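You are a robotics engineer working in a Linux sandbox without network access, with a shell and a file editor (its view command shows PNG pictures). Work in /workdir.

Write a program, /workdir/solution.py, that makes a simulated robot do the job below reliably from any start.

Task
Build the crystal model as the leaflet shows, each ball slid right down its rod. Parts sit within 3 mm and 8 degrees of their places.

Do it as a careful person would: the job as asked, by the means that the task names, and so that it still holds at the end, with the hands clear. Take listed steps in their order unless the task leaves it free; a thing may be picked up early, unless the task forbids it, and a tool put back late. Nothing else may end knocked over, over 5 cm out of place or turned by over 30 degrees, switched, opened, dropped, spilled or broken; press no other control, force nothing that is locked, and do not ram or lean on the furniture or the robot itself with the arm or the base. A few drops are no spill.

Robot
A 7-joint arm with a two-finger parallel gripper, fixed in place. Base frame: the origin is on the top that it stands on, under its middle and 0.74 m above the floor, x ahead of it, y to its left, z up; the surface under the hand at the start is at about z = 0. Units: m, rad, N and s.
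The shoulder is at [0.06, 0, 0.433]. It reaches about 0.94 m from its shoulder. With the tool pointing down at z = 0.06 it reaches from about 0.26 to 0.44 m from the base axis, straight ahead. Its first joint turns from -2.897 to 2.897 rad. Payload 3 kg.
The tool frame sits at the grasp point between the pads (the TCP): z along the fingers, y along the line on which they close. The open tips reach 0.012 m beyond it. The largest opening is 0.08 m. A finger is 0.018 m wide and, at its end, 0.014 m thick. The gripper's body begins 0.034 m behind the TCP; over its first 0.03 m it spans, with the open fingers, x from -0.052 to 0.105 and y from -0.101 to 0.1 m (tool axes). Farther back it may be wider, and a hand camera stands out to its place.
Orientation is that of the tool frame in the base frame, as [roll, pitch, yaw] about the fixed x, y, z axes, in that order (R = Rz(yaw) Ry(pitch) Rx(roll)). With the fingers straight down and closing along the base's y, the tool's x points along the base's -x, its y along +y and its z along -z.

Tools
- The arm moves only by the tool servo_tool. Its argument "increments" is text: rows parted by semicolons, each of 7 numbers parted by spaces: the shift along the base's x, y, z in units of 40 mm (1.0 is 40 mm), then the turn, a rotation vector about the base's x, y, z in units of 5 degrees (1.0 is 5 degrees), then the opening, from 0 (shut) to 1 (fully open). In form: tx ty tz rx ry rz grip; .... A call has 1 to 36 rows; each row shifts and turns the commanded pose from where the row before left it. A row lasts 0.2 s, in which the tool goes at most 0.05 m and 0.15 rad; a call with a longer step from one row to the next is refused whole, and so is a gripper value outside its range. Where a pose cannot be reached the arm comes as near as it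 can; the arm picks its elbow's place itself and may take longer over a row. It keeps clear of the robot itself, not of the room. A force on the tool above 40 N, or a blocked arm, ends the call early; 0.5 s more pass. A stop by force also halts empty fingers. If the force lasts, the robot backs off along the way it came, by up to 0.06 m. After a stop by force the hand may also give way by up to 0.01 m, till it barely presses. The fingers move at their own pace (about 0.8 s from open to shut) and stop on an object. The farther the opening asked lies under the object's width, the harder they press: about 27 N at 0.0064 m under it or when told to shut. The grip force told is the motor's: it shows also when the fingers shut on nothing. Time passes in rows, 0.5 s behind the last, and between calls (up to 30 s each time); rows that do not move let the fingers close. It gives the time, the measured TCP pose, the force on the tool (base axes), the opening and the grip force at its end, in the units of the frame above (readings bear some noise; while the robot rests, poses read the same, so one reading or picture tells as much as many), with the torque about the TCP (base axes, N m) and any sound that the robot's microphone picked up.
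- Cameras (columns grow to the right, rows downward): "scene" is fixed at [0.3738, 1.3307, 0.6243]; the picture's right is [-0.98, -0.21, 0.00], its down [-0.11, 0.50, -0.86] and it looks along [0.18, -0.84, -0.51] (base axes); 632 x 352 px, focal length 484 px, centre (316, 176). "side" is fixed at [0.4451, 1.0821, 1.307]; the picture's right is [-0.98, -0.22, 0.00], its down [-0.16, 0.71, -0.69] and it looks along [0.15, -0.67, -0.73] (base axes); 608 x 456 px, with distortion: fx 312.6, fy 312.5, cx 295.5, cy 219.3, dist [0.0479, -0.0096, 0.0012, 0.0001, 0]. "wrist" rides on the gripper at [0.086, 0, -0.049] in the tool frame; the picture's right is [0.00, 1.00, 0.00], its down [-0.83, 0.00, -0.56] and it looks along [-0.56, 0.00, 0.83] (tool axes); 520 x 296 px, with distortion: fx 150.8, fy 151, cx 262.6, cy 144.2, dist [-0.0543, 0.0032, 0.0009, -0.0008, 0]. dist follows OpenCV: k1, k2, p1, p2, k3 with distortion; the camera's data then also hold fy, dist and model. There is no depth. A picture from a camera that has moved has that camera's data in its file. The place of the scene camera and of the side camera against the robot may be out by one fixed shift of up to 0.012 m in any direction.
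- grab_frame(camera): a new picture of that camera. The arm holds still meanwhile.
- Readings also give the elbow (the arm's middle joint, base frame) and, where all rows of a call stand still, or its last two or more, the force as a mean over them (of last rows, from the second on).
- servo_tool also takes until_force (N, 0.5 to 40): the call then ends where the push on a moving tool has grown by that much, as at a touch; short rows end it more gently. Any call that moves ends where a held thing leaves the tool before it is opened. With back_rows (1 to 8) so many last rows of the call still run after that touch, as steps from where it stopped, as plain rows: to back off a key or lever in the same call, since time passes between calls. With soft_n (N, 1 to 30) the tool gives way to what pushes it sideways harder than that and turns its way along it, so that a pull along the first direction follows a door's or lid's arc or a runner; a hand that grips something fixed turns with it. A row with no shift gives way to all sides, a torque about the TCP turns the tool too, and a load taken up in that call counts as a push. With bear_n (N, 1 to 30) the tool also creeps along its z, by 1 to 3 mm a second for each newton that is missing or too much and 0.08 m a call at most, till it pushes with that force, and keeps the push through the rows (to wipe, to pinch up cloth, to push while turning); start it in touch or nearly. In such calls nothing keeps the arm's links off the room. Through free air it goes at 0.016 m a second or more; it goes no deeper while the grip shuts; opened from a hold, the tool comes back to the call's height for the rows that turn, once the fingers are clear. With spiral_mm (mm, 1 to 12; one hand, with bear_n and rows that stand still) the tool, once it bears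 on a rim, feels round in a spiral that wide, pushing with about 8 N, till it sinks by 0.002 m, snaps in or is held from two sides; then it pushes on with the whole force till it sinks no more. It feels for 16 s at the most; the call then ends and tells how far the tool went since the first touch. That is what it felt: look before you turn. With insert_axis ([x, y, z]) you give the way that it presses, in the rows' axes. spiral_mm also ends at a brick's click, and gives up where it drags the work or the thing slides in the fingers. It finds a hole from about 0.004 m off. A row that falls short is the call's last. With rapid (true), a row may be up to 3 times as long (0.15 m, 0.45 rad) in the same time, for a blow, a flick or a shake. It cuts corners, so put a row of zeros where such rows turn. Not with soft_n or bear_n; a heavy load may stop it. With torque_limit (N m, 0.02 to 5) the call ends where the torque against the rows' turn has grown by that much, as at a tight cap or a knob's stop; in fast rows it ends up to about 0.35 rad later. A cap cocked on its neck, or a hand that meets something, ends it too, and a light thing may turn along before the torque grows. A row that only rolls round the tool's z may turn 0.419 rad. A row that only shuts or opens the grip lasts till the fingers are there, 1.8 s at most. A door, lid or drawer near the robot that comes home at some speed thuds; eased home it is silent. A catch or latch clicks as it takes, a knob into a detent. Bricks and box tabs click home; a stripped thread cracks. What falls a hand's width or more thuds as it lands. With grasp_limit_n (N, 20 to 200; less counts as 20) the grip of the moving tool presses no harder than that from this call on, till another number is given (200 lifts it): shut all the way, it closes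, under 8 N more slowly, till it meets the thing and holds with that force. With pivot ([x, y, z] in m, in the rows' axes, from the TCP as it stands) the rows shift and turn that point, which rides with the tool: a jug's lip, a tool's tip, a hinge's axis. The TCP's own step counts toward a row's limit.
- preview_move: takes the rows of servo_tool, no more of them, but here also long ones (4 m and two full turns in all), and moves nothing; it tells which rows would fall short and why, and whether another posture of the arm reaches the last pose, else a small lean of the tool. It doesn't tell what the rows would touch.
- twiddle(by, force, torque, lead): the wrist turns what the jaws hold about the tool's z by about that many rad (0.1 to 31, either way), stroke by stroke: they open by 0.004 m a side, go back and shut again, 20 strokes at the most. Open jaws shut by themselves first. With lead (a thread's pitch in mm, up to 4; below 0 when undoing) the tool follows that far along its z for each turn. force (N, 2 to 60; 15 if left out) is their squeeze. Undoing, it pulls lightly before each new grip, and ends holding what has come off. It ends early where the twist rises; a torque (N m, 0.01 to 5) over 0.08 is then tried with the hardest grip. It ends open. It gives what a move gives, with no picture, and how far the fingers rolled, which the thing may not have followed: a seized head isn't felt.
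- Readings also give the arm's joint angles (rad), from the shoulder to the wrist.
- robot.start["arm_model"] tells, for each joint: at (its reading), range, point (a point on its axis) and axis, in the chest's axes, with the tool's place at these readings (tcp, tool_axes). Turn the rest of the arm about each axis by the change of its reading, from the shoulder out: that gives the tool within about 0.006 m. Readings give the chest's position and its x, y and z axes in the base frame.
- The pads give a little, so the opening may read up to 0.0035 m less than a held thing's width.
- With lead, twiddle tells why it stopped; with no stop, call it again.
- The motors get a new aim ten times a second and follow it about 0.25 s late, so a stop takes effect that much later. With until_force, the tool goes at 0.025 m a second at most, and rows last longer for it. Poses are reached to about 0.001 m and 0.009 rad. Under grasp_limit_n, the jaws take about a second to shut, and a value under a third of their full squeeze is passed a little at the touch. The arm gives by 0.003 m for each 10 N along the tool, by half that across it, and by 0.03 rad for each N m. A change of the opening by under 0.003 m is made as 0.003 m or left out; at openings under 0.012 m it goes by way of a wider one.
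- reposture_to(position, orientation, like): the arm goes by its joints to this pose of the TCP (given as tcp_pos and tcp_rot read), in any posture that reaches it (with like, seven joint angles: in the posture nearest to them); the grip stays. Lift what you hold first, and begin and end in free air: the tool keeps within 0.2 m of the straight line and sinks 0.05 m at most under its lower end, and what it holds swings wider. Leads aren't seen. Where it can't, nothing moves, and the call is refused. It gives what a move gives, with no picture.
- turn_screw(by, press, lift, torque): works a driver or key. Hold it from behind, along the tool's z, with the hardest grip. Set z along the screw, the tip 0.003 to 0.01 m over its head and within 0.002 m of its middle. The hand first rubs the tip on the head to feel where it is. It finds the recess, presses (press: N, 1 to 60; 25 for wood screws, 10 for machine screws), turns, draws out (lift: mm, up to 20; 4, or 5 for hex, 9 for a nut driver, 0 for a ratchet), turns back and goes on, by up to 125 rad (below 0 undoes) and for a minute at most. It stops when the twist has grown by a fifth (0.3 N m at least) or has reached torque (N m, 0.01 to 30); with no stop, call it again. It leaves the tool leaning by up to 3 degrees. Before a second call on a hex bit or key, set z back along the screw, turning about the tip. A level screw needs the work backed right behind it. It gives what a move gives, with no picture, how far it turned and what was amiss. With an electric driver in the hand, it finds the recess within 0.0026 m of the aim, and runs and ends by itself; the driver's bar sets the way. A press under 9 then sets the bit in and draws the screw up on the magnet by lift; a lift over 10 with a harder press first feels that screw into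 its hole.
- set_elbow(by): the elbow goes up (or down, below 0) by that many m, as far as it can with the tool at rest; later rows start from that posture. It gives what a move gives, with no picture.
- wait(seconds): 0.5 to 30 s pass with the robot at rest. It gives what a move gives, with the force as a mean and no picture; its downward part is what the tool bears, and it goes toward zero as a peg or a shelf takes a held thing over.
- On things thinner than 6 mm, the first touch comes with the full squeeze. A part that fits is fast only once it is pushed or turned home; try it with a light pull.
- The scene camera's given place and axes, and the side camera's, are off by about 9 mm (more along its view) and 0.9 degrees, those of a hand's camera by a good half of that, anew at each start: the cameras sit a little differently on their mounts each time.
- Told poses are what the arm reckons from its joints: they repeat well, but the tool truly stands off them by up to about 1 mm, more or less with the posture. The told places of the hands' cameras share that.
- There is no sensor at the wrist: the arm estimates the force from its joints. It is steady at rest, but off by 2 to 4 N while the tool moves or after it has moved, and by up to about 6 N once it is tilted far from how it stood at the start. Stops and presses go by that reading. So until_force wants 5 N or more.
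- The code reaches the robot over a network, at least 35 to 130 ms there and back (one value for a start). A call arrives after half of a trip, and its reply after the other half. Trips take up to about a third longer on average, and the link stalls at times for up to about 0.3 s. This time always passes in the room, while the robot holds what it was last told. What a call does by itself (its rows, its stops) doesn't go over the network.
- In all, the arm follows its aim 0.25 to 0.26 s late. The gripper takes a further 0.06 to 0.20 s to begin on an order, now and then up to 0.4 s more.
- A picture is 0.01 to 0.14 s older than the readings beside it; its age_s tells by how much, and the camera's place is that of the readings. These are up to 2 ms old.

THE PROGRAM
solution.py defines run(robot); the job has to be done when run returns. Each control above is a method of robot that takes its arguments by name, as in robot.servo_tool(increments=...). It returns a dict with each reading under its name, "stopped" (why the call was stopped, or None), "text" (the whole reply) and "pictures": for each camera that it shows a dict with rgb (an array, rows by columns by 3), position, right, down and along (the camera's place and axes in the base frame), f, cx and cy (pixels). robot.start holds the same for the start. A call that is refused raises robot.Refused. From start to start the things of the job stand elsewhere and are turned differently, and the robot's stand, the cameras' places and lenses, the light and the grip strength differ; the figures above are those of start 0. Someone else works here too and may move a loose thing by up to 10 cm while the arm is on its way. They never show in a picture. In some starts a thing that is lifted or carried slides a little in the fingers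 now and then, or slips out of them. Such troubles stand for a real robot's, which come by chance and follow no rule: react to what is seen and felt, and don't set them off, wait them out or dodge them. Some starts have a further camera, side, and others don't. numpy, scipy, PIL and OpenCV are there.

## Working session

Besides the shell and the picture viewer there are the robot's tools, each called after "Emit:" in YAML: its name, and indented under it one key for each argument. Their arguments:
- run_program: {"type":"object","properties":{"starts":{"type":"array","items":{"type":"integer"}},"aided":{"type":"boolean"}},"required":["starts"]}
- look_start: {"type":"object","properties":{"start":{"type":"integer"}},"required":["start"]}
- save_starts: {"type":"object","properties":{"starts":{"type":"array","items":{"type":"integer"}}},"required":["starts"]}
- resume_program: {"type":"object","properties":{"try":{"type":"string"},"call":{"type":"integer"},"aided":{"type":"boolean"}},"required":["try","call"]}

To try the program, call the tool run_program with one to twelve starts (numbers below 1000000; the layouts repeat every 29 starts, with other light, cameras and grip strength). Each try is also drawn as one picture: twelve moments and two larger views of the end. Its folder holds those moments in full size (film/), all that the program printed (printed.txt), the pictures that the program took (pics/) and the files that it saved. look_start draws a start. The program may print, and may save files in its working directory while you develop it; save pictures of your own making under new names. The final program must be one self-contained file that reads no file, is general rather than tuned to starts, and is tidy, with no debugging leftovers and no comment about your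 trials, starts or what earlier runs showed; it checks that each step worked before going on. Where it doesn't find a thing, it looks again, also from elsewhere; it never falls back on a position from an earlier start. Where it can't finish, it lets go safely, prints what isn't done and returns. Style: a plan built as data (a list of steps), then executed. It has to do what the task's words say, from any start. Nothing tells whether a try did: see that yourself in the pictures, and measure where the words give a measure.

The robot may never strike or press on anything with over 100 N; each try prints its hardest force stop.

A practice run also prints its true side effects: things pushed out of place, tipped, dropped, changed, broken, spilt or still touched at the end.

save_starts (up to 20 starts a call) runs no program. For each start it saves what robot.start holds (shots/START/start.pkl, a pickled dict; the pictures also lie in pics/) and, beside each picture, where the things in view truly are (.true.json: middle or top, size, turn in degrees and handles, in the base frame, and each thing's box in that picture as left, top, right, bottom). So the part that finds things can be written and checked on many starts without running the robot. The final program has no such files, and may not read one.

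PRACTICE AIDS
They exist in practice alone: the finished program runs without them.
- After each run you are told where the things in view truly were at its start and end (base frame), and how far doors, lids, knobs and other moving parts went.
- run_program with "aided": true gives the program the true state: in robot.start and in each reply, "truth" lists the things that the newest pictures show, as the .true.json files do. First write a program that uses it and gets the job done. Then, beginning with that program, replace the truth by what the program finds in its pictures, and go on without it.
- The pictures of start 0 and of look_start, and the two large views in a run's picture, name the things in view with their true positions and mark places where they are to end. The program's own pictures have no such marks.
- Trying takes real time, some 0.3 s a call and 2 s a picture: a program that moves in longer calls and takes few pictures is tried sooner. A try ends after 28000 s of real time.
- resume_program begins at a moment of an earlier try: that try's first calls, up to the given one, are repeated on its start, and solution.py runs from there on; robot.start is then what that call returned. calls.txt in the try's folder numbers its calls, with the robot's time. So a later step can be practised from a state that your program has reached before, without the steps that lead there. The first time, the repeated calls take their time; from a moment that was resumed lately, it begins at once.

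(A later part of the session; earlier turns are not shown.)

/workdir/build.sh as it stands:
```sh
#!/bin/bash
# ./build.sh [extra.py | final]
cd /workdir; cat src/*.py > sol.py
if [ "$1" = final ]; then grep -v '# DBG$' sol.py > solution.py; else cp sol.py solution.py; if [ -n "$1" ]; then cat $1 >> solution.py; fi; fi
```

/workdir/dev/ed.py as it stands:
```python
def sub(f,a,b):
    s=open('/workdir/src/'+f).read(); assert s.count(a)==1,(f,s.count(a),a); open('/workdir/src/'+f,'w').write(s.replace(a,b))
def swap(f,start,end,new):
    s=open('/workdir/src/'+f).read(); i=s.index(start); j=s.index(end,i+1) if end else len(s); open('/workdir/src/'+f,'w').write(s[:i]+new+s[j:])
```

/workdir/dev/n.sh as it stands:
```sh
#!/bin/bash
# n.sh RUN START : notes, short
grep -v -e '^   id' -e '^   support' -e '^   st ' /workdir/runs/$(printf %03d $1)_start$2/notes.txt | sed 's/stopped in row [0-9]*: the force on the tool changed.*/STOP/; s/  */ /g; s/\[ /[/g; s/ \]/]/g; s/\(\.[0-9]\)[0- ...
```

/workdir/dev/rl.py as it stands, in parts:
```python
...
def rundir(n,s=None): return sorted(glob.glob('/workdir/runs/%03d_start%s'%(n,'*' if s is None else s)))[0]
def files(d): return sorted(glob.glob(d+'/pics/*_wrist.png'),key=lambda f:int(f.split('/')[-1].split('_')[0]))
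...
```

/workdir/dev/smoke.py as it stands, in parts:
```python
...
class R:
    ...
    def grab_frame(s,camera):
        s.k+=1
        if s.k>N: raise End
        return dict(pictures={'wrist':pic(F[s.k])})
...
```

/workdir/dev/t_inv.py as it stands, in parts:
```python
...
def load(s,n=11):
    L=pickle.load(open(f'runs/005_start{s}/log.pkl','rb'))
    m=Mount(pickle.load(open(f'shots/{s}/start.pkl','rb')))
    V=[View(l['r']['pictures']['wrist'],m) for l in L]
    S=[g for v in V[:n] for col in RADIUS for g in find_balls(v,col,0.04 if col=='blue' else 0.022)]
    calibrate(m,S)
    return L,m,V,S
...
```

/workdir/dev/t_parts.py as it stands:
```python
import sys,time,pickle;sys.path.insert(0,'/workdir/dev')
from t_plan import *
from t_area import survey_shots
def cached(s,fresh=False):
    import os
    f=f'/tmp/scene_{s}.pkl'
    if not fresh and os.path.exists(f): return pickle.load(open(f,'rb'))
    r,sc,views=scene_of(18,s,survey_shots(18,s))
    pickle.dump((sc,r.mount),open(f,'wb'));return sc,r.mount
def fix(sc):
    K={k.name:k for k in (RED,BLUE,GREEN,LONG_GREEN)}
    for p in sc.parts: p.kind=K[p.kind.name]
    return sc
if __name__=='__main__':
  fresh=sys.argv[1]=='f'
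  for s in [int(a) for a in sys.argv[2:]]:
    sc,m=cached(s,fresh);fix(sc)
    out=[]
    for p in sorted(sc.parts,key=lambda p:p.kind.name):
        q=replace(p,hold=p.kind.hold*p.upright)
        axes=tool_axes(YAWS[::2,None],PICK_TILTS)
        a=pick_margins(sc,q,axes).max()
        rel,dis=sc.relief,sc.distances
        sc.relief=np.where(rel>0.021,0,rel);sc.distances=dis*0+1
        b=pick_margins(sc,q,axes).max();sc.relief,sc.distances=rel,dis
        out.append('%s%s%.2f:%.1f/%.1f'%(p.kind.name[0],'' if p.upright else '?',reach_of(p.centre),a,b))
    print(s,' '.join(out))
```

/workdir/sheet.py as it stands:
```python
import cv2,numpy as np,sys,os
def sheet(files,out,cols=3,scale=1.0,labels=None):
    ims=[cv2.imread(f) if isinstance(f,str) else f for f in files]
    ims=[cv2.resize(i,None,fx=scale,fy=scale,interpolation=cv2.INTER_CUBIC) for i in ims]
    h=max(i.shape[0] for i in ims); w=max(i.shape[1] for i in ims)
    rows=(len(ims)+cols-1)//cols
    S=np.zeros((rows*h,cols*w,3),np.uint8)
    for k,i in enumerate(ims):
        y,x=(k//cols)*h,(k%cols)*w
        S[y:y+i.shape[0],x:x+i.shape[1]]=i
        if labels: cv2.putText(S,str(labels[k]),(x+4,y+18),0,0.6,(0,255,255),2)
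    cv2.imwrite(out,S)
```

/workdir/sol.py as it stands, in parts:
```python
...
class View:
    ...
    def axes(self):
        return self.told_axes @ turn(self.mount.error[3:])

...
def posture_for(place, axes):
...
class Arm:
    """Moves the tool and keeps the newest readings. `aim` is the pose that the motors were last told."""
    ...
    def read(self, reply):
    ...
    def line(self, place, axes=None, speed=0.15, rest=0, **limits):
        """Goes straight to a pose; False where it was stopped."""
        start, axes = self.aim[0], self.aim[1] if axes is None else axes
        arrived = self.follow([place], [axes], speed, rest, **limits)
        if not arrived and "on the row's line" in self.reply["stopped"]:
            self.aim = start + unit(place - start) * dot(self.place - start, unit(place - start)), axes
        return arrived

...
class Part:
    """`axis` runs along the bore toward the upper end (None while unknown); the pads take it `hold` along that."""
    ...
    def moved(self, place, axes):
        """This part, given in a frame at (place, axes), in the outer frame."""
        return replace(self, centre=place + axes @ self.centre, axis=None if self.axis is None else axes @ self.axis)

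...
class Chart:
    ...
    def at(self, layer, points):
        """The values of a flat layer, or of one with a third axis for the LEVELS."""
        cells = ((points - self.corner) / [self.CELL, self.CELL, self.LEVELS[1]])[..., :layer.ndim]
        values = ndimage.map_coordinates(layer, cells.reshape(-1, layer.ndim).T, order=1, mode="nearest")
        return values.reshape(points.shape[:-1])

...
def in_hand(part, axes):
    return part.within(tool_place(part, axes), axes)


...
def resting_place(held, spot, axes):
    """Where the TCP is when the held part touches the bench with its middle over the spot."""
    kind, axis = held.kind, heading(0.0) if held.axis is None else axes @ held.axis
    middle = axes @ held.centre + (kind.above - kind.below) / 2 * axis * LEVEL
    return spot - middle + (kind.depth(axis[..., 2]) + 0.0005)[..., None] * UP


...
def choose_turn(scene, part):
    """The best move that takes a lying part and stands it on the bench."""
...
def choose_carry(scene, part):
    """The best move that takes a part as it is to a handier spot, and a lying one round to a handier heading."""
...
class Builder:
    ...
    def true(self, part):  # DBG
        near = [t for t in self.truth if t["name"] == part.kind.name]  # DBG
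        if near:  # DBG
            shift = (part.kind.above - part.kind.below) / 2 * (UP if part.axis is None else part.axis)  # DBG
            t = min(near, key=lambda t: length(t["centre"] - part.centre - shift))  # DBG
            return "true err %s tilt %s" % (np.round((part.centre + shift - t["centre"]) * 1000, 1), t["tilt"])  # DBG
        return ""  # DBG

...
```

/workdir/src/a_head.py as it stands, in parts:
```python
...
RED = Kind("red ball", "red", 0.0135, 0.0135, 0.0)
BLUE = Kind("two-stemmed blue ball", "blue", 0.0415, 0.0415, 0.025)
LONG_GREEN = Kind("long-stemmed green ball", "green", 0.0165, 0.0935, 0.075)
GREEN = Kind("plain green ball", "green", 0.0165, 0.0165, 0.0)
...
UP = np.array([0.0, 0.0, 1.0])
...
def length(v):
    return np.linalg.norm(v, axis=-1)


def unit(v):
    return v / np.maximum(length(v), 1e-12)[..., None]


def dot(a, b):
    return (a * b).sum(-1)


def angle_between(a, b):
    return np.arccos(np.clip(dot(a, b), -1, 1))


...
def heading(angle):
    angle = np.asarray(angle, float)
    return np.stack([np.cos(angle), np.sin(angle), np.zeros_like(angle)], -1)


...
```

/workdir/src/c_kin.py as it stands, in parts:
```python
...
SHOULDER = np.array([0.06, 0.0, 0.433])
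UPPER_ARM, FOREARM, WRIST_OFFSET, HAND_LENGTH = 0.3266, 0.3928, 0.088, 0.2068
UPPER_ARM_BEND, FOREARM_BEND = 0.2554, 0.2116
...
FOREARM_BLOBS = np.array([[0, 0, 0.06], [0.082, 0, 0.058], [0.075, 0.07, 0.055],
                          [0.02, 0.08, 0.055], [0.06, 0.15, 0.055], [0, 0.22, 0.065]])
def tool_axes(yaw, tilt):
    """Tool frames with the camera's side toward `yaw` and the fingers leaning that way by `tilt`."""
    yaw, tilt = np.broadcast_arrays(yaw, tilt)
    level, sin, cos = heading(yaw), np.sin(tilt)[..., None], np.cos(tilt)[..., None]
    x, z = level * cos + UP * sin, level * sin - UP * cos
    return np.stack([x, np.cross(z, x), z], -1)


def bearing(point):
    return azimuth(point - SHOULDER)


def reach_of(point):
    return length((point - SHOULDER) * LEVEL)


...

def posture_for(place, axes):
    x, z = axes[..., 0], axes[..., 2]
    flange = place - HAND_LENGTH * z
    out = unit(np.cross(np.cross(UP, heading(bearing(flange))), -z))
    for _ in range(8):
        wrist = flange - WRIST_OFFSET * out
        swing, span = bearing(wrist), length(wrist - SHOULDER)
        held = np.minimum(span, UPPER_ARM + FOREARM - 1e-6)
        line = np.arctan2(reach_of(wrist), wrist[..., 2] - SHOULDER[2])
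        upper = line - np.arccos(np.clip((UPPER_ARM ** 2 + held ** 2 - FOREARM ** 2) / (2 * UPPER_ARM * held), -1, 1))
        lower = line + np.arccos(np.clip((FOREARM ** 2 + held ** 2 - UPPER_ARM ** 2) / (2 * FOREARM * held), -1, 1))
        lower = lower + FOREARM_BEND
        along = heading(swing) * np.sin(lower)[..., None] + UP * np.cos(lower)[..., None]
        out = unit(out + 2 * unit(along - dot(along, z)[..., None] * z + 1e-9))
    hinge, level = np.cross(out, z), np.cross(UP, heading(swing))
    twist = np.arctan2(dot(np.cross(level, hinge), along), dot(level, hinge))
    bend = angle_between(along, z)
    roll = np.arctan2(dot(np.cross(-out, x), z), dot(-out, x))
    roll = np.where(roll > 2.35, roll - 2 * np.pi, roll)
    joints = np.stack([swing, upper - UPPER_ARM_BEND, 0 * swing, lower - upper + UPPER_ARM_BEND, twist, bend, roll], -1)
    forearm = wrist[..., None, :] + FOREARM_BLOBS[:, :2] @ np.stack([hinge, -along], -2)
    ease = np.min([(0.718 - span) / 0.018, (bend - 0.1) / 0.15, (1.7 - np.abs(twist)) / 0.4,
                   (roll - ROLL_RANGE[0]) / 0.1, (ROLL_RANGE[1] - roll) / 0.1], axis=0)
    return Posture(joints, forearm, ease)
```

```bash
cd /workdir && for s in 14 0; do echo == $s; dev/n.sh 19 $s | grep -E '^(shift|TROUBLE|DROP|survey|  *(inspect|put|met|clue))' | cut -c1-230 | head -32; done; echo == 4; dev/n.sh 19 4 | grep -E '^(shift|TROUBLE|DROP|survey|  *(inspect|put|met|clue|gone|new))' | cut -c1-230
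```

```text
== 14
survey [-0.001 -0.0 0.0 0.01 0.0 -0.0] [-0.001 0.0 -0.] tllllrrrr?r?pprpp 2 # 13
 inspect red ball [0.2 0.7 0.0] [0. 0. 1.] true err [1.7 -0.7 0.6] tilt 180 # 50
 inspect red ball [0.1 0.7 0.0] [0. 0. 1.] true err [1.6 -0.6 0.9] tilt 0 # 61
TROUBLE the way down was blocked STOP
survey [-0.001 -0.0 0.0 0.01 0.0 -0.0] [-0.001 0.0 -0.0] llllpr?ppp 2 # 73
 inspect red ball [0.1 0.7 0.0] [0. 0. 1.] true err [1.4 -0.6 0.7] tilt 0 # 78
TROUBLE the hand has no room to take the part None 0.041 415.200 # 78
survey [-0.001 -0.0 0.0 0.01 0.0 -0.0] [-0.001 0.0 -0.0] llllpr?ppp 2 # 89
 inspect red ball [0.1 0.7 0.0] [0. 0. 1.] true err [1.5 -0.6 0.8] tilt 0 # 94
TROUBLE the hand has no room to take the part None 0.041 503.800 # 94
survey [-0.001 -0.0 0.0 0.01 0.0 -0.0] [-0.0 0.0 -0.0] llllpr?ppp 2 # 105
 inspect red ball [0.1 0.7 0.0] [0. 0. 1.] true err [1.5 -0.5 0.6] tilt 0 # 110
TROUBLE the hand has no room to take the part None 0.041 593.100 # 110
== 0
survey [-0.0 0.0 0.006 -0.0 -0.0 -0.0] [0.0 -0.0 -0.0] lllltrrrprrrppp 2 # 13
shift red ball [0.2 0.7 0.0] [0. 0. 1.] 0.000 0.911 [0.2 0.5 0.] [-21. -21.]
 put [0.2 0.5 0.0] [0.0 0.0 1.] true err [1.3 -0.2 -24.4] tilt 0 [1.3 0.5 -0.7] # 52
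 inspect red ball [0.2 0.5 0.0] [0. 0. 1.] true err [0.9 -0.2 0.9] tilt 0 # 57
 put [0.3 0.5 0.0] [0. -0. 1.] true err [0.2 18.9 18.1] tilt 19 [3.9 0.2 -0.6] # 86
TROUBLE the long-stemmed green ball isn't seen in the hand None 0.028 450.500 # 86
survey [-0.0 0.0 0.006 -0.0 -0.0 -0.0] [0.0 -0.0 -0.0] pppp?p 2 # 97
 inspect plain green ball [0.3 0.4 0.0] [-0.0 -0.9 0.1] true err [-380.9 146.6 -7.2] tilt 0 # 102
 inspect plain green ball [0.7 0.3 0.0] [0. 0. 1.] true err [0.6 -0.1 0.6] tilt 0 # 107
 inspect plain green ball [0.7 0.3 0.0] [0. 0. 1.] true err [0.6 -0.9 0.7] tilt 0 # 112
 inspect plain green ball [0.8 0.2 0.0] [0. 0. 1.] true err [0.6 -0.9 0.6] tilt 0 # 116
 inspect plain green ball [0.8 0.2 0.0] [0. 0. 1.] true err [0.6 -0.3 0.8] tilt 0 # 121
TROUBLE no long-stemmed green ball is in sight None 0.041 714.500 # 121
survey [-0.0 0.0 0.006 -0.0 -0.0 -0.0] [0.0 -0.0 -0.0] pppp?p 2 # 132
 inspect plain green ball [0.3 0.4 0.0] [-0.0 -0.9 0.1] true err [-380.8 146.7 -7.3] tilt 0 # 137
 inspect plain green ball [0.7 0.3 0.0] [0. 0. 1.] true err [0.5 -0.2 0.7] tilt 0 # 142
 inspect plain green ball [0.7 0.3 0.0] [0. 0. 1.] true err [0.6 -0.7 0.7] tilt 0 # 147
 inspect plain green ball [0.8 0.2 0.0] [0. 0. 1.] true err [0.6 -0.9 0.4] tilt 0 # 151
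 inspect plain green ball [0.8 0.2 0.0] [0. 0. 1.] true err [0.6 -0.3 0.7] tilt 0 # 156
TROUBLE no long-stemmed green ball is in sight None 0.041 980.000 # 156
survey [-0.0 0.0 0.006 -0.0 -0.0 -0.0] [0.0 -0.0 -0.0] pppp?p 2 # 167
 inspect plain green ball [0.3 0.4 0.0] [-0.0 -0.9 0.1] true err [-380.9 146.7 -7.3] tilt 0 # 172
 inspect plain green ball [0.7 0.3 0.0] [0. 0. 1.] true err [0.6 -0.1 0.6] tilt 0 # 177
 inspect plain green ball [0.7 0.3 0.0] [0. 0. 1.] true err [0.7 -0.7 0.7] tilt 0 # 182
 inspect plain green ball [0.8 0.215 0.0] [0. 0. 1.] true err [0.6 -1. 0.6] tilt 0 # 186
 inspect plain green ball [0.8 0.2 0.0] [0. 0. 1.] true err [0.6 -0.4 0.8] tilt 0 # 191
TROUBLE no long-stemmed green ball is in sight None 0.041 1248.600 # 191
== 4
survey [-0.0 0.0 -0.0 0.0 -0.0 -0.0] [-0.0 0.0 -0.0] lllltrrrrpprrpp 2 # 13
shift red ball [0.6 0.4 0.0] [0. 0. 1.] 0.000 0.707 [0.5 0.3 0.] [-16. -16.]
 put [0.5 0.3 0.0] [-0.001 0.0 1.] true err [-1.2 2.1 -26.1] tilt 0 [0.2 1.7 -0.9] # 54
 inspect red ball [0.5 0.3 0.0] [0. 0. 1.] true err [1.2 0.8 0.8] tilt 0 # 59
 gone plain green ball [0.7 -0.329 0.0] None
TROUBLE the parts have been moved None 0.046 477.600 # 96
survey [-0.0 0.0 -0.0 0.0 -0.0 -0.0] [-0.0 0.0 -0.0] ppp? 2 # 107
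 inspect plain green ball [0.7 -0.3 0.0] [0.7 -0.6 0.1] true err [0.5 -0.2 0.7] tilt 79 # 124
shift plain green ball [0.7 -0.3 0.0] [0.7 -0.6 0.1] 0.000 1.011 [0.6 0.3 0.] [-6. -6.]
 put [0.6 0.3 0.0] [-0.4 0.883 0.1] true err [-0.5 0.9 -24.7] tilt 79 [1.8 1.7 -1.] # 127
 inspect plain green ball [0.6 0.3 0.0] None true err [0.4 0.5 0.6] tilt 79 # 132
shift plain green ball [0.6 0.3 0.0] None 0.000 1.021 [0.6 0.2 0.] [4. 4.]
 put [0.6 0.2 0.0] None true err [2.2 -1.3 -25.1] tilt 79 [2. 2. -0.9] # 135
 inspect plain green ball [0.6 0.2 0.0] [0.655 -0.7 0.1] true err [0.9 0.5 0.6] tilt 101 # 140
shift plain green ball [0.6 0.2 0.0] [0.655 -0.7 0.1] 0.000 0.677 [0.5 0.3 0.] [-16. 49.]
 put [0.5 0.3 0.0] [-0.1 0.1 0.9] true err [1.2 0.5 -26.9] tilt 166 [1.1 1.5 -1.] # 143
 inspect plain green ball [0.5 0.3 0.0] [0. 0. 1.] true err [1.1 0.2 0.3] tilt 180 # 148
DROP plain green ball [0.6 0.2 0.0] r 0.610 base 0.224
TROUBLE the plain green ball has slipped out stopped in row 15: the held thing left the tool; the commanded pose is now the measured one 0.000 864.900 # 150
survey [-0.0 0.0 -0.0 0.0 -0.0 -0.0] [-0.0 0.0 -0.0] p 2 # 161
TROUBLE the way down was blocked stopped in row 2: the arm was blocked; the commanded pose is now the measured one 0.045 918.000 # 163
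survey [-0.0 0.0 -0.0 0.0 -0.0 -0.0] [-0.0 0.0 -0.0] p 2 # 174
 met [0.5 -0.0 24.9] [1.3 1.8 0.]
TROUBLE the fingers met something beside the plain green ball stopped in row 2: the arm was blocked; the commanded pose is now the measured one 0.045 973.500 # 176
survey [-0.0 0.0 -0.0 0.0 -0.0 -0.0] [-0.0 0.0 -0.0] p 2 # 187
```

```bash
cd /workdir && grep -n -i "block" runs/019_start24/calls.txt | head -5 | cut -c1-300; sed -n 1,3p runs/019_start24/calls.txt | cut -c1-300; ls runs/019_start24 runs/019_start24/film | head -30; awk '/ 38[0-4]\.[0-9]/' runs/019_start24/calls.txt | head -8 | cut -c1-260
```

```text
1 2.1 s reposture_to
2 3.2 s wait
3 3.3 s grab_frame
runs/019_start24:
calls.txt
film
film.png
looks.pkl
notes.txt
pics
printed.txt
solution.py

runs/019_start24/film:
00_0s.png
01_83s.png
02_145s.png
03_302s.png
04_576s.png
05_890s.png
06_1095s.png
07_1499s.png
08_2060s.png
09_2669s.png
10_2960s.png
11_3376s.png
254 382.2 s servo_tool
255 382.3 s grab_frame
256 383.4 s servo_tool
```

```bash
cd /workdir && python - <<'EOF'
import sys;sys.path.insert(0,'/workdir/dev')
from rl import *
ims=[];n=[]
for s,ks in ((24,(70,71)),(4,(162,163)),(0,(82,83,84,85))):
    F=files(rundir(19,s));ims+=[F[k] for k in ks];n+=[f'{s}:{k}' for k in ks]
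sheet(ims,'/tmp/a.png',2,1.15,n)
EOF
dev/n.sh 19 0 | grep -B14 -A1 "isn't seen in the hand" | cut -c1-200
```

```text
 over [0.0 -0.066 2.6]
 in [-0.1 -0.066 -26.0] [1.8 -1.7 -1.6] 
 mouth 0.466 [0.1 -0.]
 held [-18.7 0.335 74.5] moved [0.2 0.2 -0.166] lean [0.1 0.] true err [0.7 -0.4 0.5] tilt 0 # 80
 seat None (array([-1.3, -0.7, -3.2]), 1.0, 0.765625) true err [1.9 0.7 0.9] tilt 0 # 81
pick long-stemmed green ball [0.7 0.1 0.0] r 0.756 room 3.085 tilt 15.000 t 411.700
 low [-0.5 -0.097 0.5] 0.800 # 83
 true err [0.5 -0.7 0.1] tilt 0
 at [0.3 0.211 -0.1] 
 got 0.012 [1.9 -1.3 -0.2]
 rod 7 3.471
 route 6.800 0.306 off [-0.7 -0.2 0.2] joints [0.24 0.02 -0.27 -0.01 0.13 0.04 -0.09] t 9.700
 route 4.200 0.306 off [-0.7 -1.4 -0.1] joints [-0.04 -0.01 0.04 0.01 -0.02 -0. 0.02] t 15.900
 put [0.3 0.5 0.0] [0. -0. 1.] true err [0.2 18.9 18.1] tilt 19 [3.9 0.2 -0.6] # 86
TROUBLE the long-stemmed green ball isn't seen in the hand None 0.028 450.500 # 86
 base [-0.5 -1.639 -0.3] 0.921
```

View /tmp/a.png

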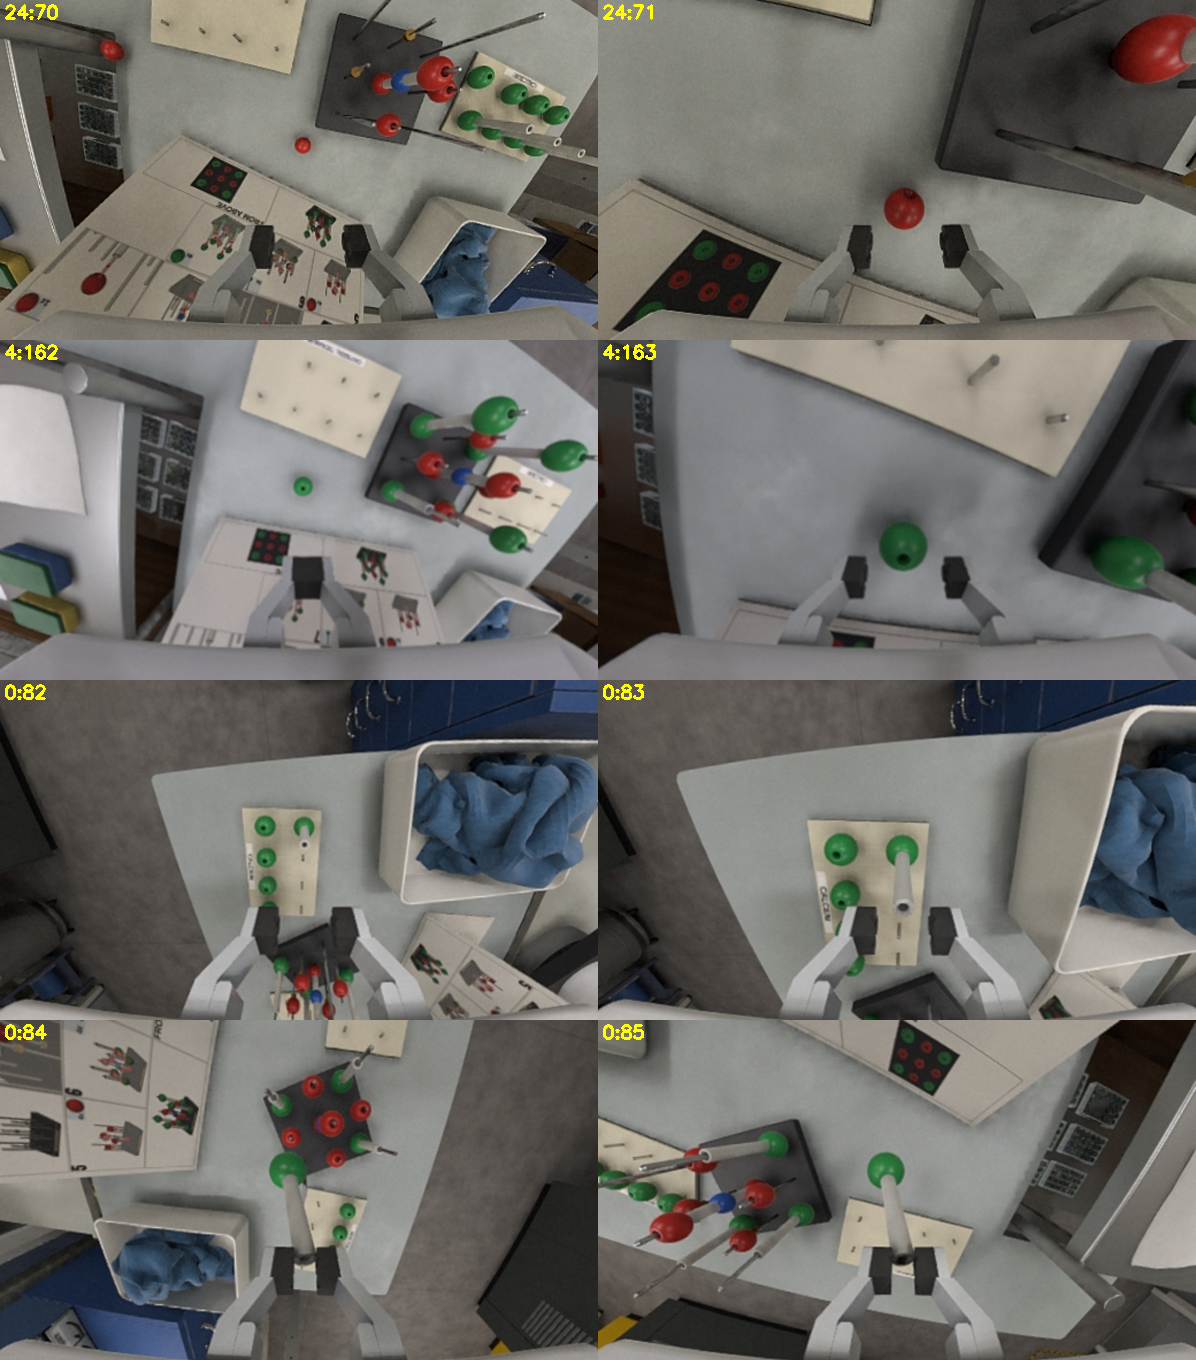

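```bash
cd /workdir && cat > dev/p_peek.py <<'EOF'


def run(robot):
    arm = Arm(robot)
    print(robot.start["text"][-700:])
    print("model", posture_for(arm.place, arm.axes).joints.round(3), posture_for(arm.place, arm.axes).forearm.round(3).tolist())
    for camera in ("scene", "side"):
        try:
            robot.grab_frame(camera=camera)
        except Exception as e:
            print(e)
    print(robot.preview_move(increments="0 0 -0.3 0 0 0 0.5;0 0 -0.3 0 0 0 0.5")["text"])
    arm.opening = 0.039
    for k in range(3):
        print(arm.line(arm.aim[0] - 0.008 * UP, speed=0.025, until_force=9), arm.place, arm.force, arm.reply["stopped"], arm.reply["joint angles"])
EOF
./build.sh dev/p_peek.py
```

```text
(no output)
```

Emit:
resume_program:
  try: "019_start24"
  call: 256

```text
start 24: the program ran to its end; ended at 387 s after 6 calls; force stops 0; side effects: none; picture: runs/020_start24/film.png
truly, at the start (base frame, m): crystal model base middle [0.705, 0.091, 0.088], turned -86.0 degrees; long-stemmed green ball middle [0.699, -0.264, 0.063], turned 90.0 degrees; plain green ball middle [0.765, -0.264, 0.025], turned 90.0 degrees; long-stemmed green ball middle [0.699, -0.206, 0.063], turned 90.0 degrees; plain green ball middle [0.765, -0.206, 0.025], turned 90.0 degrees; long-stemmed green ball middle [0.7, -0.148, 0.063], turned 90.0 degrees; plain green ball middle [0.766, -0.148, 0.025], turned 90.0 degrees; long-stemmed green ball middle [0.7, -0.09, 0.063], turned 90.0 degrees; plain green ball middle [0.768, -0.07, 0.025], turned -148.0 degrees; red ball middle [0.713, 0.26, 0.021], turned 92.0 degrees; red ball middle [0.71, 0.376, 0.021], turned 92.0 degrees; red ball middle [0.652, 0.519, 0.014], turned -102.0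 degrees; red ball middle [0.779, 0.261, 0.021], turned 92.0 degrees; red ball middle [0.778, 0.319, 0.021], turned 92.0 degrees; red ball middle [0.752, 0.434, 0.021], turned -173.0 degrees; two-stemmed blue ball middle [0.712, 0.318, 0.05], turned 92.0 degrees
truly, at the end (base frame, m): crystal model base middle [0.705, 0.091, 0.088], turned -86.0 degrees; long-stemmed green ball middle [0.699, -0.264, 0.063], turned 90.0 degrees; plain green ball middle [0.765, -0.264, 0.025], turned 90.0 degrees; long-stemmed green ball middle [0.699, -0.206, 0.063], turned 90.0 degrees; plain green ball middle [0.765, -0.206, 0.025], turned 90.0 degrees; long-stemmed green ball middle [0.7, -0.148, 0.063], turned 90.0 degrees; plain green ball middle [0.766, -0.148, 0.025], turned 90.0 degrees; long-stemmed green ball middle [0.7, -0.09, 0.063], turned 90.0 degrees; plain green ball middle [0.768, -0.07, 0.025], turned -148.0 degrees; red ball middle [0.65, 0.086, 0.093], turned 17.0 degrees; red ball middle [0.577, 0.181, 0.014], turned -119.0 degrees; red ball middle [0.652, 0.519, 0.014], turned -102.0 degrees; red ball middle [0.706, 0.092, 0.038], turned 80.0 degrees; red ball middle [0.705, 0.091, 0.147], turned 62.0 degrees; red ball middle [0.71, 0.036, 0.093], turned -57.0 degrees; two-stemmed blue ball middle [0.705, 0.091, 0.093], turned 97.0 degrees
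time_s: 383.4
tcp_pos: [0.5768, 0.18, 0.0472]
tcp_rot: [3.136, -0.244, 0.264]
contact_force: [0.2, 0.9, 1.2]
moment: [-0.25, 0.14, 0.13]
gripper_width: 0.0403
gripper_force: 0.0
joint angles: [0.372, 0.787, -0.058, 2.225, -0.157, -0.117, -2.908]
elbow: [0.3252, 0.0979, 0.5981]
joints allow a turn about the tool's z of: [6.109, -1.745]
the forearm leant on something, up to 22 N
chest position: [0.0001, 0.0, 0.4331]
chest axes: [[1.0, 0.0, 0.0], [0.0, 1.0, 0.0], [0.0, 0.0, 1.0]]
stops so far: 1
stopped in row 2: the arm was blocked; the commanded pose is now the measured one
model [ 0.265  0.937  0.     1.663 -0.4    0.298 -2.726] [[0.612, 0.15, 0.267], [0.562, 0.214, 0.259], [0.531, 0.199, 0.319], [0.56, 0.155, 0.334], [0.501, 0.177, 0.389], [0.503, 0.12, 0.456]]
every row is in reach
True [0.5768 0.1806 0.0388] [0.6 0.8 0.5] None [0.375, 0.813, -0.059, 2.211, -0.159, -0.127, -2.904]
False [0.5773 0.1807 0.0368] [-0.7  0.7  1.8] stopped in row 2: the arm was blocked; the commanded pose is now the measured one [0.374, 0.819, -0.059, 2.206, -0.161, -0.127, -2.902]
False [0.5776 0.1807 0.0336] [-0.2  0.   2.2] stopped in row 2: the arm was blocked (forearm on something outside); the commanded pose is now the measured one [0.374, 0.829, -0.059, 2.199, -0.162, -0.131, -2.902]
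```

```bash
cd /workdir && cp src/c_kin.py /tmp/c_kin_old.py && python - <<'EOF'
import sys;sys.path.insert(0,'dev')
from ed import *
swap('c_kin.py','def posture_for(','    hinge, level = ','''def posture_for(place, axes):
    """The wrist lies off the hand's axis, in the plane of the forearm; that side is found by halving."""
    x, z = axes[..., 0], axes[..., 2]
    flange = place - HAND_LENGTH * z
    ahead = unit(np.cross(np.cross(UP, heading(bearing(flange))), -z))
    aside, side = np.cross(z, ahead), np.zeros(flange.shape[:-1] + (1,))
    for step in 0.5 ** np.array([0, 1, 1, 2, 3, 4, 5, 6, 7, 8, 9]):
        out = np.cos(side) * ahead + np.sin(side) * aside
        wrist = flange - WRIST_OFFSET * out
        swing, span = bearing(wrist), length(wrist - SHOULDER)
        held = np.minimum(span, UPPER_ARM + FOREARM - 1e-6)
        line = np.arctan2(reach_of(wrist), wrist[..., 2] - SHOULDER[2])
        upper = line - np.arccos(np.clip((UPPER_ARM ** 2 + held ** 2 - FOREARM ** 2) / (2 * UPPER_ARM * held), -1, 1))
        lower = line + np.arccos(np.clip((FOREARM ** 2 + held ** 2 - UPPER_ARM ** 2) / (2 * FOREARM * held), -1, 1))
        lower = lower + FOREARM_BEND
        along = heading(swing) * np.sin(lower)[..., None] + UP * np.cos(lower)[..., None]
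        side = side + step * np.where(dot(np.cross(z, out), along) > 0, 1, -1)[..., None]
''')
sub('c_kin.py','0.5 ** np.array([0, 1, 1, 2, 3, 4, 5, 6, 7, 8, 9])','0.5 ** np.arange(11)')
sub('c_kin.py','bend = angle_between(along, z)','bend = np.arctan2(dot(along, out), dot(along, z))')
EOF
./build.sh; cat > /tmp/t.py <<'EOF'
import sys;sys.path.insert(0,'/workdir/dev')
from t_parts import *
old=dict(vars(sol));exec(open('/tmp/c_kin_old.py').read(),old)
P=np.array([0.5768,0.18,0.0472]);A=Rotation.from_euler('xyz',[3.136,-0.244,0.264]).as_matrix()
p=posture_for(P,A);print(p.joints,p.ease,p.forearm[0])
rng=np.random.default_rng(0);n=20000
pl=np.stack([rng.uniform(0.55,0.9,n),0*rng.uniform(0,1,n),rng.uniform(0.015,0.3,n)],-1);ax=tool_axes(rng.uniform(0,6.28,n),rng.uniform(-0.45,0.85,n))
a,b=posture_for(pl,ax),old['posture_for'](pl,ax)
d=np.abs(a.joints-b.joints).max(-1)
print('old ok',(b.ease>0).mean(),'new ok',(a.ease>0).mean(),'old ok & differ',((b.ease>0)&(d>0.05)).mean(),'new ok & differ',((a.ease>0)&(d>0.05)).mean())
# forward check with the told model
st=pickle.load(open('/workdir/shots/24/start.pkl','rb'));M=st['arm_model'];print({k:(v if k!='joints' else [j['range'] for j in v]) for k,v in M.items()} if isinstance(M,dict) else M)
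# real contact
sc,m=cached(24);z=A[:,2];fl=P-HAND_LENGTH*z;out=unit(np.cross(np.cross(UP,heading(bearing(fl))),-z));w=fl-0.088*out
along=heading(0.35)*np.sin(3.012)+UP*np.cos(3.012);F=w+FOREARM_BLOBS[:,:2]@np.stack([np.cross(out,z),-along])
print(F,sc.chart.at(sc.distances,F-0.01*UP)-FOREARM_BLOBS[:,2])
EOF
python /tmp/t.py 2>&1 | cut -c1-600
```

```text
[ 0.183  0.808  0.     2.097 -1.143 -0.015 -2.077] -0.7686601604793553 [0.508 0.083 0.238]
old ok 0.69975 new ok 0.6854 old ok & differ 0.01585 new ok & differ 0.00175
{'at': [0.35465, -0.32149, -0.86097, 2.559, -0.33179, 0.82327, -0.25045], 'range': [[-2.86234, 2.86234], [-1.72788, 1.72788], [-2.86234, 2.86234], [0.10472, 3.03687], [-2.86234, 2.86234], [-0.57596, 3.12414], [-3.64774, 2.07694]], 'point': [[0.06, 0.0, 0.0], [0.06, 0.0, 0.0], [-0.0336, -0.0347, 0.2999], [0.036, -0.0756, 0.3168], [0.3537, -0.1845, 0.1133], [0.3537, -0.1845, 0.1133], [0.4391, -0.2063, 0.0064]], 'axis': [[0.0, 0.0, 1.0], [-0.3473, 0.9378, 0.0], [-0.2962, -0.1097, 0.9488], [0.4485, 0.861, 0.2396], [0.7113, -0.1816, -0.679], [0.2478, 0.9688, 0.0005], [0.0012, 0.0002, -1.0]], 'slide
[[0.448 0.139 0.227]
 [0.421 0.217 0.225]
 [0.414 0.207 0.294]
 [0.432 0.155 0.306]
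 [0.41  0.189 0.374]
 [0.421 0.129 0.445]] [-0.031 -0.077 -0.042 -0.023  0.037  0.096]
```

```bash
cd /workdir && cat > dev/t_turn.py <<'EOF'
import sys;sys.path.insert(0,'/workdir/dev')
from t_parts import *
rng=np.random.default_rng(1)
for s in [int(a) for a in sys.argv[1:]]:
    sc,m=cached(s);fix(sc)
    for kind in (RED,GREEN,BLUE,LONG_GREEN):
        out=[]
        for k in range(4):
            ok=(sc.room>0.03)&(reach_of(sc.chart.points)>0.56)&(reach_of(sc.chart.points)<0.72)&(np.abs(bearing(sc.chart.points)-bearing(sc.base_place))<0.5)
            c=sc.chart.points[ok][rng.integers(ok.sum())]+kind.radius*UP;a=heading(rng.uniform(0,6.28))
            a=unit(a+{RED:0.17,GREEN:0.17,BLUE:0.16,LONG_GREEN:-0.125}[kind]*UP)
            p=Part(kind,c,a);log=''
            for n in range(3):
                mv=choose_turn(sc,p)
                if mv.room>0.25: log+='T%.1f(%d>%d)'%(mv.room,*np.degrees(np.arcsin([mv.axes[2,0],mv.turned[2,0]])));break
                mv=choose_carry(sc,p);log+='c%.1f '%mv.room
                if mv.room<-0.6: break
                h=in_hand(mv.part,mv.axes);p=replace(h.moved(resting_place(h,mv.spot,mv.turned),mv.turned),hold=0.0)
            out.append(log)
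        print(s,kind.name[:3],' | '.join(out))
EOF
(python dev/t_turn.py 24 4 0 > /tmp/o1 2>&1 &  python dev/t_turn.py 13 14 11 > /tmp/o2 2>&1; wait); cat /tmp/o1 /tmp/o2
```

```text
24 red c-0.1 T0.7(39>-26) | c-0.1 c1.0 c1.0  | c0.4 T0.4(44>-26) | c-0.2 c1.0 c1.0 
24 pla c0.4 c1.0 c1.0  | c-0.3 c1.0 c1.0  | c-0.0 T0.7(39>-26) | c1.0 c1.0 c1.0 
24 two c-0.4 c-0.3 c-0.3  | c-0.0 T0.8(44>-55) | T0.8(24>-56) | c-0.4 c-0.3 c-0.3 
24 lon c-0.4 c-0.3 c-0.3  | c-0.5 c-0.5 c-0.5  | c-0.6  | c-0.3 T0.4(44>-53)
4 red T0.7(-16>49) | c-0.1 T0.7(-26>49) | c0.1 c0.1 c0.1  | c0.9 T0.7(-26>49)
4 pla c-0.3 c-0.1 T0.8(-26>49) | T0.7(-16>49) | c0.4 T0.8(-26>49) | c-0.0 T0.8(-26>49)
4 two c-0.2 T0.8(44>-55) | c0.4 T0.5(44>-55) | c-0.1 c0.8 T0.8(44>-55) | T0.8(24>-56)
4 lon c-0.3 c-0.1 c-0.1  | c-0.3 c-0.0 c-0.0  | c-0.3 c-0.1 c-0.1  | c0.1 T0.5(44>-53)
0 red T0.5(-21>49) | c0.4 c0.4 c0.4  | c-0.1 T0.7(39>-26) | c0.3 T0.7(39>-26)
0 pla T0.5(-16>49) | T0.5(-26>49) | c-0.1 c1.0 c1.0  | c-0.1 c0.4 c1.0 
0 two c0.2 T0.8(29>-51) | c-0.2 c0.5 T0.6(44>-55) | T0.8(24>-56) | c-0.1 c0.6 T0.6(44>-55)
0 lon c-0.2 c-0.0 c-0.0  | c0.8 T0.8(44>-53) | c-0.2 T0.3(44>-53) | c-0.3 T0.3(44>-53)
13 red c1.0 c1.0 c1.0  | c1.0 c1.0 c1.0  | c1.0 T0.8(49>-26) | c-0.0 T0.5(-16>49)
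13 pla c1.0 T0.8(49>-26) | c1.0 T0.8(49>-26) | c1.0 c1.0 c1.0  | c1.0 c1.0 c1.0 
13 two c-0.4 T0.8(44>-55) | T0.8(24>-56) | c0.5 T0.8(24>-56) | c0.4 T0.5(44>-55)
13 lon c-0.1 T0.8(44>-53) | c0.3 T0.6(44>-53) | c0.1 T0.8(44>-53) | c0.1 T0.8(44>-53)
14 red c-0.1 T0.7(39>-26) | c-0.1 c0.4 c0.7  | c-0.1 c0.2 T0.7(39>-26) | c-0.2 c0.3 c0.3 
14 pla c-0.0 c0.4 T0.7(39>-26) | c-0.1 c0.4 c0.7  | c-0.2 c0.3 c0.3  | c-0.2 c0.2 T0.7(39>-26)
14 two c-0.3 c-0.1 c-0.1  | c-0.2 T0.8(44>-55) | c0.4 T0.8(44>-55) | c-0.2 T0.8(39>-41)
14 lon c-0.4 T0.8(44>-53) | c-0.6 c-0.4 c-0.3  | c-0.5 T0.8(44>-53) | c-0.5 c-0.5 c-0.5 
11 red T0.7(-21>49) | T0.6(-21>49) | c1.0 T0.7(-26>49) | c1.0 c1.0 c1.0 
11 pla c1.0 c1.0 c1.0  | T0.7(-16>49) | c0.8 c1.0 c1.0  | T0.7(-21>49)
11 two c1.0 T0.8(24>-56) | c-0.2 T0.8(24>-56) | c0.6 T0.6(44>-55) | c-0.5 T0.8(24>-56)
11 lon c0.6 T0.7(44>-53) | c-0.2 T0.8(44>-53) | c0.5 T0.6(44>-53) | c0.9 T0.8(44>-53)
```

```bash
cd /workdir && python - <<'EOF'
import json,glob,numpy as np
for s in list(range(29))+[36]:
    got=None;base=None
    for f in glob.glob(f'/workdir/shots/{s}/pics/*.true.json'):
        T=json.load(open(f));T=T if isinstance(T,list) else T.get('things',T)
        for t in T:
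            if 'leaflet' in t['name']: got=t
            if 'base' in t['name']: base=t
    if got and base:
        c=np.array(got.get('centre',got.get('middle')));b=np.array(base.get('centre',base.get('middle')))
        if s<15 and s%3==0 or s==14: print(s,{k:v for k,v in got.items() if k not in('box','name')})
        print(s,'leaflet r %.3f base r %.3f dist %.3f'%(np.hypot(c[0]-.06,c[1]),np.hypot(b[0]-.06,b[1]),np.linalg.norm((c-b)[:2])),end=' ; ')
EOF
python - <<'EOF'
import sys;sys.path.insert(0,'/workdir/dev')
from rl import *
F=files(rundir(18,24));k=len(F)-11
sheet([F[k],F[k+1],F[k+2],F[k+9]],'/tmp/a.png',2,1.2)
EOF
```

```text
14 {'centre': [0.258, 0.333, 0.133], 'size': [0.42, 0.193, 0.265], 'yaw': 126.0, 'tilt': 0, 'foot_top_z': [0.0, 0.265]}
14 leaflet r 0.387 base r 0.614 dist 0.248 ; 27 leaflet r 0.390 base r 0.642 dist 0.287 ; 
```

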